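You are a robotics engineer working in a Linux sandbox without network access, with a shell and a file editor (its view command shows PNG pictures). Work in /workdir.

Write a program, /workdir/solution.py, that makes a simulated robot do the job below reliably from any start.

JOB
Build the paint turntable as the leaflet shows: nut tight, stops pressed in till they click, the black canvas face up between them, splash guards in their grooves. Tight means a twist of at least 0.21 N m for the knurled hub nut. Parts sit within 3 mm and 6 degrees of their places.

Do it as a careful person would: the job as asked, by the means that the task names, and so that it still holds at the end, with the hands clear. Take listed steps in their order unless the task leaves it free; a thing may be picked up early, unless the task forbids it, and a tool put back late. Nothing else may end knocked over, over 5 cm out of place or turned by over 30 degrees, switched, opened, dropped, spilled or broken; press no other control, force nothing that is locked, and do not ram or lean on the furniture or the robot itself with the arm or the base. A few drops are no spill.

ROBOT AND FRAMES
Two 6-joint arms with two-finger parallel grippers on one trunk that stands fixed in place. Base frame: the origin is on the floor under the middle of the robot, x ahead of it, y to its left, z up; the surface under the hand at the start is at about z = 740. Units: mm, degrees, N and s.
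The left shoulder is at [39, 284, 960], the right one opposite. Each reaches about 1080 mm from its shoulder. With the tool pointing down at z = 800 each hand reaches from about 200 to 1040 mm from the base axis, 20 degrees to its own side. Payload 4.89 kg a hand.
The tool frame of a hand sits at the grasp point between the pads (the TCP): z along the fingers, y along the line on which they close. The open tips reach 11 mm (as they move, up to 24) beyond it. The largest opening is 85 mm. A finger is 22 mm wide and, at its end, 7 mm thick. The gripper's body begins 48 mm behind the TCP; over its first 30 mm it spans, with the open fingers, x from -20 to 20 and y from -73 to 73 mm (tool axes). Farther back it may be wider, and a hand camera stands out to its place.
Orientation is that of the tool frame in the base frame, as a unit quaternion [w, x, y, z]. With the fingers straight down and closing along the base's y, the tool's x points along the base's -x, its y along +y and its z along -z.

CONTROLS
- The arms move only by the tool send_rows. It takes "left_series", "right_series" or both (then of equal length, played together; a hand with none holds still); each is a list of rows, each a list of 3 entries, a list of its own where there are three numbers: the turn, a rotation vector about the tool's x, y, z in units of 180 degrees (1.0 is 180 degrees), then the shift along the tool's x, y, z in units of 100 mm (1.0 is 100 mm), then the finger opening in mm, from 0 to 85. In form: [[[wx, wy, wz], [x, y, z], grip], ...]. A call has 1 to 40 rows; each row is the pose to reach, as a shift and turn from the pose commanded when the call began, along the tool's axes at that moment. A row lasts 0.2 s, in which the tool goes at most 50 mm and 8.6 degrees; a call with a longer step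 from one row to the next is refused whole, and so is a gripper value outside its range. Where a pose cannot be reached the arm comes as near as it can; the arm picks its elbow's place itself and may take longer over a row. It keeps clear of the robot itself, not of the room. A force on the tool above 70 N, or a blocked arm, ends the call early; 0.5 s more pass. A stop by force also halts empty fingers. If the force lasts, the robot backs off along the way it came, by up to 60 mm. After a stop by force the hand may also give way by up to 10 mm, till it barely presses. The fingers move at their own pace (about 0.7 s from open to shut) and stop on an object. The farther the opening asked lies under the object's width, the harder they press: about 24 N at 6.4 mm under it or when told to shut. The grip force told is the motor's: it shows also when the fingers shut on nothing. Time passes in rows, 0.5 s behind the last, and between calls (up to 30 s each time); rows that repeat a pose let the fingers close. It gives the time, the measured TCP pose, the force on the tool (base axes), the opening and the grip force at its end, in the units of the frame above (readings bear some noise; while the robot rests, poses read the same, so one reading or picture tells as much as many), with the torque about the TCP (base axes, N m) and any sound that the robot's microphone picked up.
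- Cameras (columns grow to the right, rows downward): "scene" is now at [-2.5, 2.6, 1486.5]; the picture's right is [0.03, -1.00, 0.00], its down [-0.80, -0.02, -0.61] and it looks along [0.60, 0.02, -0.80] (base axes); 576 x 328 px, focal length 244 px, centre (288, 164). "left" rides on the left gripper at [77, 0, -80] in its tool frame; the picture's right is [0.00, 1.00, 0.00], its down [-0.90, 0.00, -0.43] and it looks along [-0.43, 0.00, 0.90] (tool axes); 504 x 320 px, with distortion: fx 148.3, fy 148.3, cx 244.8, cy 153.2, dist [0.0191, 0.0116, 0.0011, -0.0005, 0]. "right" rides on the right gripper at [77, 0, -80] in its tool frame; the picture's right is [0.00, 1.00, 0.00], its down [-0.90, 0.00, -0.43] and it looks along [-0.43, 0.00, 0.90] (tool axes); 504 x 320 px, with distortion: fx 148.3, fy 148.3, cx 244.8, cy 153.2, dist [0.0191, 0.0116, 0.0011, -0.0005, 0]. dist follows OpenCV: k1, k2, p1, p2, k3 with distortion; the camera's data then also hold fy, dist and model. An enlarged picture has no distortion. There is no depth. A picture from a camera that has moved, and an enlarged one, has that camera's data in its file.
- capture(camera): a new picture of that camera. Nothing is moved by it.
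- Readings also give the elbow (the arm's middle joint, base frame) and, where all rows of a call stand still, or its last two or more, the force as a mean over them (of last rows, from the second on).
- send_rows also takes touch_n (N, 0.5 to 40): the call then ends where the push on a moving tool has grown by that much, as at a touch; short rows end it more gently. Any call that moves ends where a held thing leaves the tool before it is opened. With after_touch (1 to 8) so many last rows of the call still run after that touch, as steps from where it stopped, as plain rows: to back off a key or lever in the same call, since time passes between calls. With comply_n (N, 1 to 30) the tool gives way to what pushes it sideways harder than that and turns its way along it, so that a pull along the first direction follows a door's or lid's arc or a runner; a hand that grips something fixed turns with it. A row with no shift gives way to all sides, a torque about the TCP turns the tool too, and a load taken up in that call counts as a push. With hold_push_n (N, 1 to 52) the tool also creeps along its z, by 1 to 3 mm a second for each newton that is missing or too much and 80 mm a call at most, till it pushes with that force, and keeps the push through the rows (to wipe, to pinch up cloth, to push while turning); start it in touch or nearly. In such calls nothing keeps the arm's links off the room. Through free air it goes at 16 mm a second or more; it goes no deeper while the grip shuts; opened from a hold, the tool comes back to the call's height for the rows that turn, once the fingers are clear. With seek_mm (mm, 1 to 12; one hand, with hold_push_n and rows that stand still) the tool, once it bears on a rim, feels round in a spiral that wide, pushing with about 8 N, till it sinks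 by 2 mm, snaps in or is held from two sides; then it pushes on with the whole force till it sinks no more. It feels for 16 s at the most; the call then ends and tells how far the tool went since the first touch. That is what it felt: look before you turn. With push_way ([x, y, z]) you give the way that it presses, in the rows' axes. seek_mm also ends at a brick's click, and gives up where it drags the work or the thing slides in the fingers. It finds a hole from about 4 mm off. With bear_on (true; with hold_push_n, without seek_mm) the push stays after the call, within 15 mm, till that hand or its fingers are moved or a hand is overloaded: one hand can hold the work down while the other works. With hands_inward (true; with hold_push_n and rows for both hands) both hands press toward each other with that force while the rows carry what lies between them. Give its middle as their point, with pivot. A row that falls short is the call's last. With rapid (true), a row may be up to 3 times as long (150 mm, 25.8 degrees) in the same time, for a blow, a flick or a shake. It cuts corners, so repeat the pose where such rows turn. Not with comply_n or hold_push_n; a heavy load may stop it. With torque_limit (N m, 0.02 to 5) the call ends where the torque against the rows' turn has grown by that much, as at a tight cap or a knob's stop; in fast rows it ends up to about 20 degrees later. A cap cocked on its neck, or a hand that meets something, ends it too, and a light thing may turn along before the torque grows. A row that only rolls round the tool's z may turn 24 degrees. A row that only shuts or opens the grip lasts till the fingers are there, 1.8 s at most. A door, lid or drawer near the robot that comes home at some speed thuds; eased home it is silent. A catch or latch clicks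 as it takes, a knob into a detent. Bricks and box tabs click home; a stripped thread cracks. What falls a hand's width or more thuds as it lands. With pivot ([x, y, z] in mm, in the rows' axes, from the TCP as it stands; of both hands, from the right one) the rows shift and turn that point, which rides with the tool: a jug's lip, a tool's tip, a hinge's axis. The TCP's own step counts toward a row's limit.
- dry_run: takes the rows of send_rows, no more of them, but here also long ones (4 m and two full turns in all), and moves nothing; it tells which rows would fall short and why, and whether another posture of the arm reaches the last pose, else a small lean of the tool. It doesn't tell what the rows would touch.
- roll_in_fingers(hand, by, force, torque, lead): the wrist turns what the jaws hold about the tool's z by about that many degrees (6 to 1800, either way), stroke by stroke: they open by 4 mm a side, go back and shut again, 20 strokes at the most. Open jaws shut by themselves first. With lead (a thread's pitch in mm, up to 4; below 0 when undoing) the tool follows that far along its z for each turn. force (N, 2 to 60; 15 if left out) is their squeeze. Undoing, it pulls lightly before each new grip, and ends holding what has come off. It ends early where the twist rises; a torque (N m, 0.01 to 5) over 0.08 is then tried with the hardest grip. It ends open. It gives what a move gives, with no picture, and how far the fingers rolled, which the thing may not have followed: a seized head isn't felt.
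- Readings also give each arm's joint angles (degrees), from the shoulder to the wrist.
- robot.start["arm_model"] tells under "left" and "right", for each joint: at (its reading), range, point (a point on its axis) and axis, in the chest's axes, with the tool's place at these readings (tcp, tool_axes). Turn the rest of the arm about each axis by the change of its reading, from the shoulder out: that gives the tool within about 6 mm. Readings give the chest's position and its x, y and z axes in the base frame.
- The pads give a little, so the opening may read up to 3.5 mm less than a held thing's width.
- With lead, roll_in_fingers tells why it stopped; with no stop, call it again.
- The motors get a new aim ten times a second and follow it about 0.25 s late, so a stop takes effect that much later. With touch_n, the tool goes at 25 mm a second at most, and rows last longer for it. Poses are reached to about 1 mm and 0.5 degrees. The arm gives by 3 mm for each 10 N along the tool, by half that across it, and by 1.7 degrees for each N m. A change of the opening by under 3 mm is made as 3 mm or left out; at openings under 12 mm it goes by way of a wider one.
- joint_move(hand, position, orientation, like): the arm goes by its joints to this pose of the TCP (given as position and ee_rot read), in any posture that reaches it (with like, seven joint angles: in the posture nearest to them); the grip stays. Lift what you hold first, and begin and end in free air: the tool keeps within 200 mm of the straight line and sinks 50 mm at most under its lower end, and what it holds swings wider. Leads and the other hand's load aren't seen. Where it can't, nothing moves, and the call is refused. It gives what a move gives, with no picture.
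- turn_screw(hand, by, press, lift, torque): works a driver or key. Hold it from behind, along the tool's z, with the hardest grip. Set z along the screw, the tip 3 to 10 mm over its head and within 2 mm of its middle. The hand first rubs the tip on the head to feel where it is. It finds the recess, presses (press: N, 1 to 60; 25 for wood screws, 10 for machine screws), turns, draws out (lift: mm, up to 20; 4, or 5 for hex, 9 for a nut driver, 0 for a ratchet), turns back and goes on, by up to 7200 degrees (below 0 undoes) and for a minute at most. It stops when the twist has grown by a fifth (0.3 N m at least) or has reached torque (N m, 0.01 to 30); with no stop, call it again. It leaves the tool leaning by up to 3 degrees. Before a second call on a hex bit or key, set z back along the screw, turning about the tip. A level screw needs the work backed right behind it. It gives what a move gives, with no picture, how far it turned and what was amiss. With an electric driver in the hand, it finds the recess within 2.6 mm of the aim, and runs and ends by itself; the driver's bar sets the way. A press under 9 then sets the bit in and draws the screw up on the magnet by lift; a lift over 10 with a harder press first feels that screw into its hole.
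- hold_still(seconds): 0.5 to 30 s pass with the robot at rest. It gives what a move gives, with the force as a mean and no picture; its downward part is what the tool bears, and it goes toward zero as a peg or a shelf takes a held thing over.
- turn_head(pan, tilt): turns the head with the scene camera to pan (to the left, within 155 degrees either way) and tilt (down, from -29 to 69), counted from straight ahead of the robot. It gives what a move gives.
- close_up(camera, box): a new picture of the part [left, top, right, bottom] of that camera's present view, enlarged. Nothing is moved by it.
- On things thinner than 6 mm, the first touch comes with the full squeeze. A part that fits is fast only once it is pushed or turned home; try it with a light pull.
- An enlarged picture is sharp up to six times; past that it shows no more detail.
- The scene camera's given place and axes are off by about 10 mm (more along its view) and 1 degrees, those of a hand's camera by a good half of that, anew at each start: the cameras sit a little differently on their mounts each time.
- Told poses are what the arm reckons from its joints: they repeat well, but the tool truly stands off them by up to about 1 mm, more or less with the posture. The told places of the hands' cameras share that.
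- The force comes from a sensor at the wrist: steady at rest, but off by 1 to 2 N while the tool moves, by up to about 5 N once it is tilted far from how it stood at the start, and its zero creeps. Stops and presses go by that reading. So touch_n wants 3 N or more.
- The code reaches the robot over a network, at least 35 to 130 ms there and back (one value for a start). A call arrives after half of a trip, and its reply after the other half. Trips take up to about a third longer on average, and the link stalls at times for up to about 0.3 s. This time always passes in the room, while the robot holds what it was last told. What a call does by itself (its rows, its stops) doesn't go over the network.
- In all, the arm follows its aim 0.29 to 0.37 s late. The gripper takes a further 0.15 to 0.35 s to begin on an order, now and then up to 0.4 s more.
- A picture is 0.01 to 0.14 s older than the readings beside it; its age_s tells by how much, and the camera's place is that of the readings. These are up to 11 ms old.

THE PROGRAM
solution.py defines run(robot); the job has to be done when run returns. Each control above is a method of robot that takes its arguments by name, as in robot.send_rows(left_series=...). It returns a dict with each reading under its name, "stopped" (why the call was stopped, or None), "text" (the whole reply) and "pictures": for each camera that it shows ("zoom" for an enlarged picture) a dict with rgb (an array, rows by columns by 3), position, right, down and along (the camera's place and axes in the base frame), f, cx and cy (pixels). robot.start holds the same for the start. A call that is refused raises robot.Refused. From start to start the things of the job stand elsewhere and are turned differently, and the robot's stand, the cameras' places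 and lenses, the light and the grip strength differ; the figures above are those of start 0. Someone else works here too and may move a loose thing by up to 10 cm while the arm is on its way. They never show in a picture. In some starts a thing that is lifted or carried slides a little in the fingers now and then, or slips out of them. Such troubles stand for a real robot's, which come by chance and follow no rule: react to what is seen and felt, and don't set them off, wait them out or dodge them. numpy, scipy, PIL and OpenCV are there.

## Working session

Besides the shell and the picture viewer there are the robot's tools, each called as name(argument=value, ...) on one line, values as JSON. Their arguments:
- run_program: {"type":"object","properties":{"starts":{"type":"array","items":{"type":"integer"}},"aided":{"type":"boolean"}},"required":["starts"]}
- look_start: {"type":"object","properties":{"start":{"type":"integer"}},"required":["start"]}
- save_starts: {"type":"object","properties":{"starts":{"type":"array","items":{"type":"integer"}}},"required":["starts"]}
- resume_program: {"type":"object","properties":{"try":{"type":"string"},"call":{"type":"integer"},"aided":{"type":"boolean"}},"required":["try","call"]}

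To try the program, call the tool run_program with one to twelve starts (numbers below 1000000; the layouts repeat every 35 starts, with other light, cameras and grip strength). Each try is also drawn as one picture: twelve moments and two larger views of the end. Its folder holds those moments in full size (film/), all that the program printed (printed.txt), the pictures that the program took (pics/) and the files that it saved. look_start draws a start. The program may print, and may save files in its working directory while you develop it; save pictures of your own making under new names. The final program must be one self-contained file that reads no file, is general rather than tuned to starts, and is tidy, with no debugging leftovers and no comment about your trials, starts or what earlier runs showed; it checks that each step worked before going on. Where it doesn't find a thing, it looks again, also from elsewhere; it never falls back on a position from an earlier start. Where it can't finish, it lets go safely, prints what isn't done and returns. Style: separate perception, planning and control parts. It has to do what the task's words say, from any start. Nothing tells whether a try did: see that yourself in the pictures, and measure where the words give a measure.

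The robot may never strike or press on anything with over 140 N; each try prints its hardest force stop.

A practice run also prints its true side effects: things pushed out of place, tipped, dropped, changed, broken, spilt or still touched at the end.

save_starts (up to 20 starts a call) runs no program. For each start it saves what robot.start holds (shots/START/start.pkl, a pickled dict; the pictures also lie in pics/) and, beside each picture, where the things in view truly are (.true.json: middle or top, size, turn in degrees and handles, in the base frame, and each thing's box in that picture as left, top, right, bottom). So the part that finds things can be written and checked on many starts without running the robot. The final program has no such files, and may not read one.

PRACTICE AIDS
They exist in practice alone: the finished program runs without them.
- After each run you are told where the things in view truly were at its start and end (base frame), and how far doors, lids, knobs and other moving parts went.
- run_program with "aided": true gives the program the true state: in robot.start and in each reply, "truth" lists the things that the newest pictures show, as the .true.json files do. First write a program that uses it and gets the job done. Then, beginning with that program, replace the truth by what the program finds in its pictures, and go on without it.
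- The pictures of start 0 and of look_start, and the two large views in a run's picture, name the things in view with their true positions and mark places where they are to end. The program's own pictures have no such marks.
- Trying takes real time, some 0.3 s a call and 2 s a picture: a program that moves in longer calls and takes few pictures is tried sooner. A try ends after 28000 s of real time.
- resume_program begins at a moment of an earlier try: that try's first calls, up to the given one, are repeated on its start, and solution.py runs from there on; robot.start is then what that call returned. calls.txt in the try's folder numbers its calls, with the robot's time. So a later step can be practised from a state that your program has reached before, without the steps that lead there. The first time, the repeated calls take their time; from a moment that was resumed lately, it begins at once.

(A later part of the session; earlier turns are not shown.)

```bash
cd /workdir && cp -r src src_034 && wc -l src/* && cat src/a_head.py src/b_geom.py src/c_kit.py
```

```text
    17 src/a_head.py
   160 src/b_geom.py
   178 src/c_kit.py
   320 src/d_see.py
   111 src/e_kin.py
   520 src/f_plan.py
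   284 src/g_control.py
   376 src/h_look.py
   227 src/i_carry.py
   281 src/j_job.py
  2474 total
"""Builds the paint turntable of the leaflet with two arms and their hand cameras.

Parts of this file: geometry, perception, planning, control, and the job's steps.
Units are mm, degrees, N and s; places are in the robot's base frame.
"""
import collections
import functools
import itertools
import math

import cv2
import numpy as np
from scipy.optimize import least_squares
from scipy.sparse.csgraph import dijkstra
from scipy.spatial.distance import cdist
from scipy.spatial.transform import Rotation

# ======================================================================================
# Geometry
# ======================================================================================

EX, EY, EZ = np.eye(3)
TOOL_DOWN = np.diag([-1.0, 1.0, -1.0])
ASKEW = 2.5  # a thing tilted less than this counts as level


def vec(*values):
    return np.array(values, float)


def unit(v):
    return v / np.linalg.norm(v, axis=-1, keepdims=True)


def rot(rotvec):
    """Rotation matrix of a rotation vector in degrees."""
    return Rotation.from_rotvec(rotvec, degrees=True).as_matrix()


def rotvec_of(R):
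    return Rotation.from_matrix(R).as_rotvec(degrees=True)


def heading(yaw):
    return vec(math.cos(math.radians(yaw)), math.sin(math.radians(yaw)), 0.0)


def wrap(angle, period=360.0):
    return (angle + period / 2) % period - period / 2


class Pose:
    """A rigid placement: axes R and origin p."""

    def __init__(self, p=(0.0, 0.0, 0.0), R=None):
        self.p = np.array(p, float)
        self.R = np.eye(3) if R is None else np.array(R, float)

    def __matmul__(self, other):
        return Pose(self.p + self.R @ other.p, self.R @ other.R)

    def __call__(self, points):
        return np.asarray(points, float) @ self.R.T + self.p

    def inv(self):
        return Pose(-self.R.T @ self.p, self.R.T)

    def shifted(self, by):
        return Pose(self.p + by, self.R)

    def raised(self, dz):
        return self.shifted(dz * EZ)

    def at_height(self, z):
        return self.raised(z - self.p[2])

    def turned(self, rotvec, about=None):
        """Turned by a rotation vector of the outer frame, about a point (its own origin by default)."""
        about = self.p if about is None else about
        Q = rot(rotvec)
        return Pose(about + Q @ (self.p - about), Q @ self.R)

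    def toward(self, other, t):
        return Pose(self.p + t * (other.p - self.p), self.R @ rot(t * rotvec_of(self.R.T @ other.R)))

    def gap(self, other):
        """Distance and angle to another pose."""
        return np.linalg.norm(other.p - self.p), np.linalg.norm(rotvec_of(self.R.T @ other.R))

    def levelled(self):
        return upright(*self.p, self.yaw)

    @property
    def yaw(self):
        return bearing_of(self.R[:, 0])

    @property
    def tilt(self):
        return math.degrees(math.acos(np.clip(self.R[2, 2], -1, 1)))


def upright(x, y, z, yaw=0.0):
    return Pose((x, y, z), rot(yaw * EZ))


def tool_down(p, yaw=0.0, lean=0.0):
    """A tool pointing down, its camera on the side opposite to heading(yaw), its tip leant toward that heading."""
    return Pose(p, rot(yaw * EZ) @ rot(-lean * EY) @ TOOL_DOWN)


def tool_level(p, yaw, pitch, camera_side):
    """A tool pointing along heading(yaw) and pitched down, its fingers one over the other."""
    z, y = heading(yaw), camera_side * EZ
    return Pose(p, rot(pitch * np.cross(EZ, z)) @ np.c_[np.cross(y, z), y, z])


def bearing_of(v):
    return math.degrees(math.atan2(v[1], v[0]))


def flat(v):
    return v * vec(1, 1, 0)


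class Solid:
    """A box with half sizes along the axes of a pose or, if round, the cylinder about its z axis that fits in it."""

    def __init__(self, pose, half, is_round=False):
        self.pose, self.half, self.is_round = pose, np.array(half, float), is_round

    def placed(self, pose):
        return Solid(pose @ self.pose, self.half, self.is_round)

    def grown(self, by):
        return Solid(self.pose, self.half + by, self.is_round)

    def hides(self, eye, points, slack=0.15):
        """Which of the points lie behind this solid, as seen from the eye."""
        o, d = (eye - self.pose.p) @ self.pose.R, (points - eye) @ self.pose.R
        d, half = np.where(np.abs(d) < 1e-9, 1e-9, d), self.half - slack
        near, far = (-half - o) / d, (half - o) / d
        enter, leave = np.minimum(near, far).max(axis=1), np.maximum(near, far).min(axis=1)
        if self.is_round:
            a, b = (d[:, :2] ** 2).sum(axis=1), d[:, :2] @ o[:2]
            root = np.sqrt(np.maximum(b * b - a * (o[:2] @ o[:2] - half[0] ** 2), 0))
            enter, leave = np.maximum(enter, (-b - root) / a), np.minimum(leave, (-b + root) / a)
        return np.maximum(enter, 0) < np.minimum(leave, 1)


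class Solids:
    """Many solids, stacked for measuring distances."""

    def __init__(self, solids):
        self.p, self.R = np.array([s.pose.p for s in solids]), np.array([s.pose.R for s in solids])
        self.half, self.is_round = np.array([s.half for s in solids]), np.array([s.is_round for s in solids])

    def distances(self, points):
        """The distance of each point from each solid, below 0 inside it; a row for each solid."""
        q = np.abs((points - self.p[:, None]) @ self.R)
        q[self.is_round, :, 0] = np.hypot(q[self.is_round, :, 0], q[self.is_round, :, 1])
        q[self.is_round, :, 1] = 0
        d = q - self.half[:, None]
        return np.sqrt((np.maximum(d, 0) ** 2).sum(axis=-1)) + np.minimum(d.max(axis=-1), 0)


def block(low, high):
    return Solid(Pose(np.add(low, high) / 2), np.abs(np.subtract(high, low)) / 2)


def slab(half_x, half_y, low, high, x=0.0, y=0.0):
    return block((x - half_x, y - half_y, low), (x + half_x, y + half_y, high))


def drum(radius, low, high):
    return Solid(Pose((0, 0, (low + high) / 2)), (radius, radius, (high - low) / 2), True)


# ======================================================================================
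# The kit: each shape has its origin in the middle of its foot
# ======================================================================================

TABLE_Z = 740.0
PLATE_TOP, SPINDLE_TOP, POST_TOP, GROOVE = 17.0, 47.0, 87.0, 122.5
HUB_DECK, STUD_TOP, BAR_HEIGHT, STOP_CIRCLE, NUT_PITCH = 24.0, 57.0, 14.0, 82.0, 1.5
QUARTERS = (0.0, 90.0, 180.0, 270.0)


def ring(radius, z, x=0.0, y=0.0):
    """Edge samples, as rows of place and direction, round a level circle."""
    t = np.linspace(0, 2 * math.pi, int(12 + 3 * radius), endpoint=False)
    return np.c_[x + radius * np.cos(t), y + radius * np.sin(t), np.full(len(t), z), -np.sin(t), np.cos(t), 0 * t]


def line(start, end, spacing):
    start, way = np.array(start, float), np.subtract(end, start)
    count = max(2, round(np.linalg.norm(way) / spacing))
    t = (np.arange(count) + 1.0) / (count + 1)
    return np.c_[start + t[:, None] * way, np.tile(unit(way), (count, 1))]


def outline(corners, z, spacing):
    return np.vstack([line((*a, z), (*b, z), spacing) for a, b in zip(corners, [*corners[1:], corners[0]])])


def rectangle(half_x, half_y, x=0.0, y=0.0):
    return [(x + half_x, y + half_y), (x - half_x, y + half_y), (x - half_x, y - half_y), (x + half_x, y - half_y)]


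def prism(corners, low, high, spacing):
    uprights = [line((*c, low), (*c, high), spacing) for c in corners]
    return np.vstack([outline(corners, low, spacing), outline(corners, high, spacing), *uprights])


def placed_edges(edges, pose):
    return np.c_[pose(edges[:, :3]), edges[:, 3:] @ pose.R.T]


def four_times(edges):
    return np.vstack([placed_edges(edges, upright(0, 0, 0, yaw)) for yaw in QUARTERS])


class Shape:
    """What a kind of thing looks like and what room it takes.

    face is the solid whose top shows its colour, period the turn after which it looks the same (0 if round),
    barrels are upright round walls (radius, low, high) whose outline depends on where they are seen from,
    and rests are the tilts at which it may come to lie when it falls.
    """

    def __init__(self, name, colour, period, solids, edges, barrels=(), face=None, rests=()):
        self.name, self.colour, self.period, self.rests = name, colour, period, rests
        self.solids, self.edges, self.barrels = solids, np.vstack(edges), barrels
        self.height, self.middle = self.edges[:, 2].max(), solids[0].pose.p
        self.radius = np.hypot(self.edges[:, 0], self.edges[:, 1]).max()
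        self._describe_face(face or solids[0])

    def _describe_face(self, face):
        """Places to sample when searching: the face's core, spots all over it, its rim from inside and outside."""
        half, circle = face.half, np.array([heading(30.0 * k) for k in range(12)])
        self.detail = min(half[:2].max() / 14, half[:2].min(), max(3.5, half[:2].min() / 22))
        self.apart = np.clip(1.2 * half, 8, 140) * (1.6 if self.period == 180 else 1.0)
        self.core = face.pose(0.72 * half[:2].min() * circle[::2] + half[2] * EZ)
        if face.is_round:
            spots, rim, outward = np.vstack([0.6 * circle, 0.82 * circle]), circle, circle
        else:
            spots = np.array([(x, y, 0) for x in np.linspace(-0.92, 0.92, 12) for y in (-0.7, 0, 0.7)])
            outward = np.repeat(circle[::3], 2, axis=0)
            rim = outward + np.cross(EZ, outward) * np.tile([[0.4], [-0.4]], (4, 1))
        self.spots = face.pose((spots + EZ) * half)
        self.inside = face.pose((rim + EZ) * half - outward * np.minimum(3.0, 0.6 * half))
        self.outside = face.pose((rim + EZ) * half + outward * 3.5)
        points, normal = self.edges[:, :3], face.pose.R[:, 2]
        hidden = np.any([s.hides(face.pose(1e4 * EZ), points + 0.3 * normal) for s in self.solids], axis=0)
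        on_top = ((points - face.pose.p) @ normal > half[2] - 0.8) & (np.abs(self.edges[:, 3:] @ normal) < 0.5)
        self.crest = self.edges[on_top & ~hidden]
        self.outline = (self.crest if self.radius > 50 else self.edges)[::2, :3]

    def laid(self, R, spot):
        """The pose with these axes in which the shape's middle lies over a spot and its lowest edge as high as that."""
        return Pose(spot - flat(R @ self.middle) - (self.edges[:, :3] @ R[2]).min() * EZ, R)

    def edges_from(self, eye):
        """All edge samples, with the outlines of round walls for an eye in the shape's frame."""
        found, bearing = [self.edges], bearing_of(eye)
        for radius, low, high in self.barrels:
            if math.hypot(eye[0], eye[1]) > 1.5 * radius:
                spread = math.degrees(math.acos(radius / math.hypot(eye[0], eye[1])))
                for foot in (radius * heading(bearing + spread), radius * heading(bearing - spread)):
                    found.append(line(foot + low * EZ, foot + high * EZ, 2.0))
        return np.vstack(found)


def _base():
    half = [(110.6, 110.6), (119.25, 110.6), (119.25, 117.6), (125.75, 117.6), (125.75, 110.6), (134.2, 110.6)]
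    top = half + [(134.2, 134.2)] + [c[::-1] for c in half[:0:-1]]
    post = [outline(top, POST_TOP, 3.0)]
    post += [line((*c, PLATE_TOP), (*c, POST_TOP), 9.0) for c in rectangle(11.85, 11.85, GROOVE, GROOVE)]
    post += [line((134, -110, PLATE_TOP), (134, 110, PLATE_TOP), 6.0)]
    solids = [slab(134, 134, 0, PLATE_TOP), drum(5, PLATE_TOP, SPINDLE_TOP - 3),
              drum(3.2, PLATE_TOP, SPINDLE_TOP)]
    solids += [slab(11.8, 11.8, PLATE_TOP, POST_TOP, x, y) for x, y in rectangle(GROOVE, GROOVE)]
    return Shape("base", "wood", 90, solids, [four_times(np.vstack(post)), ring(3.2, SPINDLE_TOP)],
                 [(5, PLATE_TOP + 14, SPINDLE_TOP - 4)])


def _hub():
    lug = [(13.2, 13.2), (23.5, 13.2), (19.0, 19.0), (13.2, 23.5)]
    lugs = four_times(np.vstack([outline(lug, 30, 1.5), line((13.2, 13.2, 24), (23.5, 13.2, 24), 2.0),
                                 line((13.2, 13.2, 24), (13.2, 23.5, 24), 2.0)]))
    solids = [drum(27.8, 0, HUB_DECK - 0.4), drum(5, HUB_DECK, STUD_TOP - 4),
              drum(3, HUB_DECK, STUD_TOP)]
    solids += [slab(3.5, 3.5, HUB_DECK, 30, x, y) for x, y in rectangle(16.7, 16.7)]
    return Shape("hub", "purple", 90, solids, [ring(28, 0.3), ring(27.9, HUB_DECK - 0.4), lugs, ring(3.0, STUD_TOP)],
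                 [(28, 1, HUB_DECK - 1), (5, 32, STUD_TOP - 5)], rests=(25, 90, 130))


def _bar(colour, notch_up):
    flat, notched = (0.0, BAR_HEIGHT) if notch_up else (BAR_HEIGHT, 0.0)
    middle = BAR_HEIGHT / 2
    edges = [outline(rectangle(100, 12), flat, 4.0), outline(rectangle(12.5, 12), middle, 3.0),
             ring(5.8, flat), ring(5.8, middle)]
    solids = [slab(12.5, 12, flat, middle)]
    for side in (1, -1):
        edges += [outline(rectangle(43.75, 12, side * 56.25), notched, 4.0)]
        edges += [ring(3.6, z, side * STOP_CIRCLE) for z in (0.0, BAR_HEIGHT)]
        edges += [line((side * 100, y, 0), (side * 100, y, BAR_HEIGHT), 3.0) for y in (12, -12)]
        solids += [slab(43.75, 12, 0, BAR_HEIGHT, side * 56.25)]
    return Shape(colour + " cross arm", colour, 180, solids, edges, face=slab(100, 12, 0, BAR_HEIGHT))


def _disc(name, colour, radius, bore, height):
    """Its rims are bevelled."""
    edges = [ring(radius - 0.3, height - 0.1), ring(bore, height), ring(radius - 0.2, 0.1)]
    return Shape(name, colour, 0, [drum(radius - 0.3, 0, height - 0.1)], edges,
                 [(radius - 0.1, 1, height - 1)] if height > 5 else [], rests=(25, 55, 90))


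def _leaflet():
    """The board leans back from its foot, which runs along x; it faces +y."""
    board = Pose((0, 0, 3), rot(-60.5 * EX)) @ Pose((0, -151.5, 0))
    edges = placed_edges(outline(rectangle(211.7, 151.5), 0, 10.0), board)
    return Shape("leaflet", "paper", 360, [slab(211.7, 151.5, -3, 0).placed(board)], [edges])


def _board(name, colour, period, half_x, half_y, height, spacing):
    return Shape(name, colour, period, [slab(half_x, half_y, 0, height)],
                 [prism(rectangle(half_x, half_y), 0, height, spacing)])


BASE, HUB, LEAFLET = _base(), _hub(), _leaflet()
BARS = ORANGE_BAR, GREEN_BAR = _bar("orange", True), _bar("green", False)
WASHER = _disc("washer", "steel", 17.0, 5.85, 2.0)
BEARING = _disc("thrust bearing", "steel", 20.0, 5.9, 11.0)
NUT = _disc("hub nut", "black", 15.75, 5.25, 14.0)
DISCS = WASHER, BEARING, NUT
STOP = Shape("stop", "red", 0, [drum(12.8, 0, 9.3), drum(5, 9, 21), drum(3, 9, 24), drum(3.5, -10, 0)],
             [ring(12.8, 0), ring(12.85, 9.3), ring(3, 24)], [(13, 1, 8.5), (5, 12, 20)], rests=(46, 90, 125))
CANVAS = _board("canvas", "black", 90, 75, 75, 18, 5.0)
GUARD = _board("splash guard", "white", 180, 117, 2.5, 95, 5.0)
GUARD.edges = np.vstack([GUARD.edges] + [line((x, -2.5, 95), (x, 2.5, 95), 0.6) for x in (117, -117)])


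class Thing:
    """A thing of some shape where it is believed to be, and the thing that it is mounted on."""

    def __init__(self, shape, pose):
        self.shape, self.pose, self.parent = shape, pose, None

    def solids(self):
        return [s.placed(self.pose) for s in self.shape.solids]

    def rides_on(self, other):
        return self is other or (self.parent is not None and self.parent.rides_on(other))
```

```bash
cd /workdir && cat src/d_see.py
```

```text
# ======================================================================================
# Perception: finding the kit's shapes in pictures
# ======================================================================================

FREE = 50.0
RESTING = vec(FREE, FREE, 0.05, 0.1, 0.1, FREE)
UNSURE = vec(FREE, FREE, 6.0, 1.0, 1.0, FREE)
FALLEN = vec(20.0, 20.0, 20.0, 10.0, 10.0, FREE)
SIZE_DOUBT = 0.7  # per cent

# hue and its tolerance, range of saturation, range of brightness against that of the picture
COLOURS = {
    "wood": (36, 16, (0.16, 0.58), (0.5, 9)), "orange": (27, 14, (0.47, 9), (0.5, 9)),
    "green": (148, 22, (0.36, 9), (0.25, 9)), "purple": (268, 22, (0.32, 9), (0.25, 9)),
    "red": (358, 14, (0.52, 9), (0.35, 9)), "black": (0, 360, (-9, 0.45), (-9, 0.62)),
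    "steel": (0, 360, (-9, 0.22), (0.45, 9)), "white": (0, 360, (-9, 0.2), (1.0, 9)),
    "paper": (0, 360, (-9, 0.3), (0.7, 9))}


def nudged(pose, x, axes=np.eye(3)):
    """A pose shifted by x[:3] and turned by x[3:], both along the given axes."""
    return pose.turned(axes @ x[3:]).shifted(axes @ x[:3])


def sample(image, pixels):
    pixels = np.asarray(pixels, np.float32)
    blocks = [cv2.remap(image, block, None, cv2.INTER_LINEAR, borderMode=cv2.BORDER_REPLICATE)
              for block in np.array_split(pixels, 1 + len(pixels) // 30000)]
    return np.concatenate(blocks)


def within(value, limits, softness):
    return np.clip(0.5 + np.minimum(value - limits[0], limits[1] - value) / softness, 0, 1)


def unhidden(eye, points, solids):
    """Which of the points none of the solids hides from the eye."""
    seen = np.ones(len(points), bool)
    if len(points) and len(solids):
        middle = points.mean(axis=0)
        spread, way = np.linalg.norm(points - middle, axis=1).max(), middle - eye
        centres = np.array([s.pose.p for s in solids]) - eye
        off_line = centres - np.clip(centres @ way / (way @ way), 0, 1)[:, None] * way
        for k in np.flatnonzero(np.linalg.norm(off_line, axis=1) - spread
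                                < np.linalg.norm([s.half for s in solids], axis=1)):
            seen &= ~solids[k].hides(eye, points)
    return seen


class View:
    """An undistorted picture, its camera, and the robot's own solids that may hide things in it."""

    def __init__(self, picture, correction=Pose(), blockers=(), brightness=None):
        axes = np.c_[picture["right"], picture["down"], picture["along"]]
        self.told = Pose(picture["position"], Rotation.from_matrix(axes).as_matrix())
        self.camera, self.blockers = self.told @ correction, list(blockers)
        self.f, self.centre = picture["f"], vec(picture["cx"], picture["cy"]) - 0.5
        self.rgb = cv2.GaussianBlur(np.asarray(picture["rgb"], np.float32) / 255, (0, 0), 0.8)
        self.lab = cv2.cvtColor(self.rgb, cv2.COLOR_RGB2Lab)
        self.hsv = cv2.cvtColor(self.rgb, cv2.COLOR_RGB2HSV)
        self.size = vec(*self.lab.shape[1::-1])
        self.faint = 0.35 + 1.6 * np.median(np.linalg.norm(np.gradient(self.lab, axis=0), axis=-1))
        self.brightness = brightness or float(np.percentile(self.hsv[..., 2], 60))

    def project(self, points, camera=None):
        camera = camera or self.camera
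        q = (points - camera.p) @ camera.R
        return self.centre + self.f * q[..., :2] / np.maximum(q[..., 2:], 1e-3)

    def covers(self, pixels, border=2.0):
        return np.all((pixels >= border) & (pixels <= self.size - 1 - border), axis=-1)

    def shows(self, points, solids=()):
        """Which of the points lie in the picture and behind nothing."""
        seen = self.covers(self.project(points))
        seen[seen] = unhidden(self.camera.p, points[seen], [*self.blockers, *solids])
        return seen

    def pixel_size(self, point):
        return max((point - self.camera.p) @ self.camera.R[:, 2], 40.0) / self.f

    def tint(self, colour):
        """How much each pixel looks like a colour, from 0 to 1."""
        hue, tolerance, saturation, brightness = COLOURS[colour]
        return (within(wrap(self.hsv[..., 0] - hue), (-tolerance, tolerance), 8)
                * within(self.hsv[..., 1], saturation, 0.12)
                * within(self.hsv[..., 2] / self.brightness, brightness, 0.25)).astype(np.float32)

    def disregard(self, points):
        """Paints over what some points span, so that it has none of the kit's colours."""
        hull = cv2.convexHull(self.project(points).round().astype(np.int32))
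        cv2.fillConvexPoly(self.hsv, hull, (200, 1, 1))
        cv2.polylines(self.hsv, [hull], True, (200, 1, 1), 1 + int(4 / self.pixel_size(points[0])))

    def edge_field(self, blur):
        """The direction across the edge at each pixel as a doubled angle, weighted by how plain the edge is."""
        dy, dx = np.gradient(cv2.GaussianBlur(self.lab, (0, 0), blur), axis=(0, 1))
        xx, yy, xy = (dx * dx).sum(axis=-1), (dy * dy).sum(axis=-1), (dx * dy).sum(axis=-1)
        slope = np.sqrt(xx + yy) + 1e-6
        return (np.dstack([xx - yy, 2 * xy]) / (slope * (slope + 3.0 / math.hypot(1, blur)))[..., None]).astype("f4")

    def edge_offsets(self, pixels, normals, width):
        """For each sample, the offset along its normal to the likeliest edge nearby, and how plain that edge is."""
        steps = np.arange(-math.ceil(2.5 * width) - 2, math.ceil(2.5 * width) + 2.1, 0.5)
        across = pixels[:, None] + steps[:, None] * normals[:, None]
        along = normals[:, None, ::-1] * vec(1, -1)
        profile = sum(sample(self.lab, across + t * along) for t in (-1.2, 0.0, 1.2)) / 3
        slope = np.linalg.norm(profile[:, 2:] - profile[:, :-2], axis=-1)
        before, here, after, steps = slope[:, :-2], slope[:, 1:-1], slope[:, 2:], steps[2:-2]
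        merit = ((here >= before) & (here > after)) * np.sqrt(here) * np.exp(-0.5 * (steps / (1.3 * width)) ** 2)
        merit *= here ** 2 / (here ** 2 + self.faint ** 2)
        pick = np.arange(len(pixels)), merit.argmax(axis=1)
        a, b, c = before[pick], here[pick], after[pick]
        offsets = steps[pick[1]] + np.clip(0.25 * (a - c) / np.minimum(a - 2 * b + c, -1e-6), -0.5, 0.5)
        return offsets, (merit[pick] > 0) * b ** 4 / (b ** 4 + self.faint ** 4)


class Match:
    """The visible edges of a shape at a pose, paired with the edges in a view."""

    def __init__(self, view, shape, pose, others, width):
        edges = shape.edges_from(pose.inv()(view.camera.p))
        edges = edges[unhidden(pose.inv()(view.camera.p), edges[:, :3], shape.solids)]
        seen = view.shows(pose(edges[:, :3]), others)
        edges, self.shown = edges[seen], seen.sum() / max(len(seen), 1)
        pixels = view.project(pose(edges[:, :3]))
        ways = view.project(pose(edges[:, :3] + 0.1 * edges[:, 3:])) - pixels
        plain = np.linalg.norm(ways, axis=1) > 0.02 / view.pixel_size(pose.p)
        self.view, self.points, self.count = view, edges[plain, :3], int(plain.sum())
        self.normals = unit(ways[plain])[:, ::-1] * vec(-1, 1)
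        self.offsets, self.weights = np.zeros(0), np.zeros(0)
        if self.count:
            self.offsets, self.weights = view.edge_offsets(pixels[plain], self.normals, width)
        self.targets = (pixels[plain] * self.normals).sum(axis=1) + self.offsets
        self.tolerance = max(0.9, 0.42 / view.pixel_size(pose.p))

    def errors(self, pose, camera=None):
        return (self.view.project(pose(self.points), camera) * self.normals).sum(axis=1) - self.targets

    def agreement(self, errors):
        """How many samples have an edge right where they should."""
        return float((self.weights / (1 + (errors / self.tolerance) ** 4)).sum())


class Fit:
    """A pose with the share of its visible edges that the view bears out, and of its face that has its colour.

    Both are judged where the shape appears to be, which may be a little nearer or farther than it is.
    """

    def __init__(self, view, shape, pose, others, apparent):
        self.pose, self.match = pose, Match(view, shape, apparent, others, 1.5)
        self.count, self.shown = self.match.count, self.match.shown
        self.support = self.match.agreement(self.match.offsets) / max(self.count, 20)
        spots = apparent(shape.spots)
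        seen = view.shows(spots, [*(s.placed(apparent) for s in shape.solids), *others])
        self.colour = sample(view.tint(shape.colour), view.project(spots)[None])[0, seen].mean() if seen.any() else 0.6
        self.merit = self.support * min(1.0, 0.3 + self.colour)


def refine(view, shape, guess, spread=RESTING, others=(), capture=2.5, axes=np.eye(3), second=None):
    """Fits the shape's edges to those in one view or two; spread is the doubt of the guess along and about the axes.

    A seventh unknown slides the shape along the line of sight, as blur and glare change how large it looks.
    Of two views, the one that bears the pose out less gives the fit.
    """
    if not shape.period:
        spread = np.where(np.abs(np.r_[0, 0, 0, guess.R[:, 2] @ axes]) > 0.9, 0.01, spread)
    points, sight_lines = guess(shape.edges[::3, :3]), {}
    for v in filter(None, (view, second)):
        seen = v.shows(points, others)
        sight_lines[v] = points[seen if seen.any() else ...].mean(axis=0) - v.camera.p
    x, spread = np.zeros(7), np.r_[spread, SIZE_DOUBT]

    def apparent(v, x):
        return nudged(guess, x[:6], axes).shifted(x[6] / 100 * sight_lines[v])

    def equations(v, share):
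        pose = apparent(v, x)
        pixel = v.pixel_size(pose.p)
        width = min(max(share * capture / pixel, 0.4 / pixel, 1.2), 14.0)
        match = Match(v, shape, pose, others, width)
        error = match.errors(pose)
        J = np.array([match.errors(apparent(v, x + 0.01 * e)) - error for e in np.eye(7)]).T / 0.01
        weight = match.weights * min(1.0, 30 / max(match.count, 1)) / (0.3 * width) ** 2
        return J, error, weight, np.full(match.count, 0.6 * max(width, 1 / pixel))

    for share in (1.0, 0.7, 0.45, 0.3, 0.15, 0.0, 0.0):
        J, error, weight, scale = map(np.concatenate, zip(*(equations(v, share) for v in sight_lines)))
        step = np.zeros(7)
        for _ in range(4):
            w = weight / (1 + ((error + J @ step) / scale) ** 2) ** 2
            step = -np.linalg.solve(J.T @ (w[:, None] * J) + np.diag(spread ** -2), J.T @ (w * error) + x / spread ** 2)
        x += step
    fits = (Fit(v, shape, nudged(guess, x[:6], axes), others, apparent(v, x)) for v in sight_lines)
    return min(fits, key=lambda fit: fit.merit)


def slid_fit(view, thing, tool, spread, turns, capture, others=()):
    """The best fit of a held thing that may have slid along the pads and turned between them."""
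    guesses = (thing.pose.turned(turn * tool.R[:, 1], tool(10 * EZ)).shifted(tool.R @ vec(x, 0, z))
               for turn in turns for x in (0, 3, -3) for z in (0, 3, 7))
    return max((refine(view, thing.shape, guess, spread, others, capture, tool.R) for guess in guesses),
               key=lambda fit: fit.support)


def thinned(rows, count):
    return rows[np.unique(np.linspace(0, len(rows) - 1, count).astype(int))]


def rough_poses(view, shape, guess, reach, turn, count, others, aside=math.inf):
    """The likeliest poses as high as the guess and within reach and turn of it, by colour and edge directions."""
    pixel = view.pixel_size(guess.p)
    step = max(1.3 * pixel, shape.detail)
    ticks = step * np.arange(-(reach // step), reach // step + 1)
    places = np.stack(np.meshgrid(ticks, ticks, 0), axis=-1).reshape(-1, 3)
    places = guess.levelled()(places[(np.linalg.norm(places, axis=1) <= reach) & (np.abs(places[:, 1]) < aside)])
    spin = min(turn, shape.period / 2)
    turns = np.linspace(-spin, spin, 1 + 2 * math.ceil(math.radians(spin) * shape.radius / step))
    axes = np.array([rot(t * EZ) @ guess.R for t in turns])
    tint = view.tint(shape.colour)

    def colour_at(points):
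        pixels = view.project(points)
        return np.where(view.covers(pixels), sample(tint, pixels), 0.3).mean(axis=1)

    core = colour_at(places[:, None] + shape.core @ guess.R.T)
    if reach > 2 * shape.apart[:2].min():
        core *= view.shows(places + guess.R @ shape.core.mean(axis=0), others)
    places = places[np.argsort(-core)[:max(int((core > 0.33).sum()), 50)][:max(300000 // len(axes), 2000)]]
    colour = np.concatenate([colour_at(places[:, None] + thinned(shape.spots, 14) @ R.T) for R in axes])
    best = np.argsort(-colour)[:40000]
    places, axes, colour = places[best % len(places)], axes[best // len(places)], colour[best]
    crest = thinned(shape.crest, 48)
    points = places[:, None] + crest[:, :3] @ axes.transpose(0, 2, 1)
    pixels = view.project(points)
    way = unit(view.project(points + 0.1 * crest[:, 3:] @ axes.transpose(0, 2, 1)) - pixels + 1e-9)
    field = sample(view.edge_field(max(0.5, 0.45 * step / pixel)), pixels) * view.covers(pixels)[..., None]
    edges = field[..., 0] * (way[..., 1] ** 2 - way[..., 0] ** 2) - field[..., 1] * 2 * way[..., 0] * way[..., 1]
    inside, outside = (colour_at(places[:, None] + rim @ axes.transpose(0, 2, 1))
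                       for rim in (shape.inside, shape.outside))
    score, found = edges.mean(axis=1) + 0.25 * colour + 0.3 * (inside - outside), []
    while len(found) < count and score.max() > 0.2:
        k = score.argmax()
        found.append(Pose(places[k], axes[k]))
        score[np.linalg.norm((places - places[k]) @ axes[k] / shape.apart, axis=1) < 1] = 0
    return found


def search(view, shape, guess, reach, turn=180.0, count=3, spread=RESTING, others=()):
    """Fits of a shape that stands as high as the guess and within reach of it, the best first."""
    capture = 1.3 * max(shape.detail, 1.3 * view.pixel_size(guess.p))
    fits = []
    for pose in rough_poses(view, shape, guess, reach, turn, count, others):
        tries = [refine(view, shape, pose, spread, others, capture)]
        if 0.25 < tries[0].merit < 0.8 and shape.period and shape.height < 30:
            way = pose.p - view.camera.p
            parallax = flat(way) * shape.height / max(-way[2], 50)
            tries += [refine(view, shape, tries[0].pose.shifted(k * parallax), spread, others) for k in (0.5, 1.0)]
        if shape.period == 180 and tries[0].merit > 0.3:
            tries += [refine(view, shape, slid, spread, others, capture)
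                      for slid in rough_poses(view, shape, tries[0].pose, min(reach, 120), 0, 1, (), 5.0)]
        fits.append(max(tries, key=lambda fit: fit.merit))
    return sorted(fits, key=lambda fit: -fit.merit)


def patches(view, shape, centre, reach, count, others):
    """Places as high as centre and within reach of it that show a patch of the shape's colour and size."""
    ticks = np.arange(-reach, reach, shape.radius / 6)
    grid = centre + np.stack(np.meshgrid(ticks, ticks, 0), axis=-1)[:, :, 0]
    tint = sample(view.tint(shape.colour), view.project(grid))
    tint[tint > 0] *= view.shows(grid[tint > 0], others)
    score = cv2.GaussianBlur(tint, (0, 0), 3.5) - cv2.GaussianBlur(tint, (0, 0), 9)
    peaks = (score == cv2.dilate(score, np.ones((11, 11)))) & (score > 0.15)
    return grid[peaks][np.argsort(-score[peaks])[:count]]


def fallen_fits(view, shape, spot, reach, others):
    """Fits of a shape that leans or lies on its side, on a floor as high as a spot and within reach of that."""
    def refined(pose, capture):
        return refine(view, shape, pose, FALLEN, others, capture, pose.R)

    fits = search(view, shape, upright(*spot), reach, spread=FALLEN, others=others)
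    spins = np.arange(0, shape.period or 1, 30)
    for middle in patches(view, shape, spot + shape.radius * EZ, reach, 2, others) if shape.rests else ():
        turns = [rot(yaw * EZ) @ rot(tilt * EY) @ rot(spin * EZ)
                 for tilt in shape.rests for yaw in range(0, 360, 30) for spin in spins]
        tries = [refined(Pose(middle - R @ shape.middle, R), 0.35 * shape.radius) for R in turns]
        fits += sorted(tries, key=lambda fit: -fit.support)[:3]
    return [max(fit, refined(fit.pose, 2.5), key=lambda f: f.merit) for fit in fits if fit.merit > 0.35]


def mount_error(matches, pose):
    """From one camera's matches of a resting thing: the error of its mount, the thing's pose, the worst agreement."""
    spread = vec(FREE, FREE, 0.15, 0.1, 0.1, FREE, 5.0, 5.0, 12.0, 0.6, 0.6, 0.6)

    def errors(x):
        return [m.errors(nudged(pose, x[:6]), m.view.told @ nudged(Pose(), x[6:])) for m in matches]

    def residuals(x):
        weighted = [e * np.sqrt(m.weights * min(1.0, 30 / max(m.count, 1)) / (1 + (m.offsets / m.tolerance) ** 4))
                    / (0.4 * m.tolerance) for m, e in zip(matches, errors(x))]
        return np.concatenate([*weighted, x / spread])

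    x = least_squares(residuals, np.zeros(12), x_scale=spread).x
    worst = min(m.agreement(e / 2) / max(m.agreement(m.offsets), 1.0) for m, e in zip(matches, errors(x)))
    return nudged(Pose(), x[6:]), nudged(pose, x[:6]), worst


def gripper_blockers(opening):
    """Solids in the tool frame that hide things from the hand's own camera."""
    tip, half = tip_reach(opening), opening / 2
    solids = [block((-22, -40, -100), (22, 40, -52))]
    for side in (1, -1):
        solids += [block((-11.8, side * (half - 0.6), tip - 40), (11.8, side * (half + 8.5), tip + 0.8)),
                   block((-9, side * half, tip - 45), (9, side * (half + 16), tip - 6)),
                   block((-21, side * min(half, 15), -95), (21, side * 80, tip - 34))]
    return solids
```

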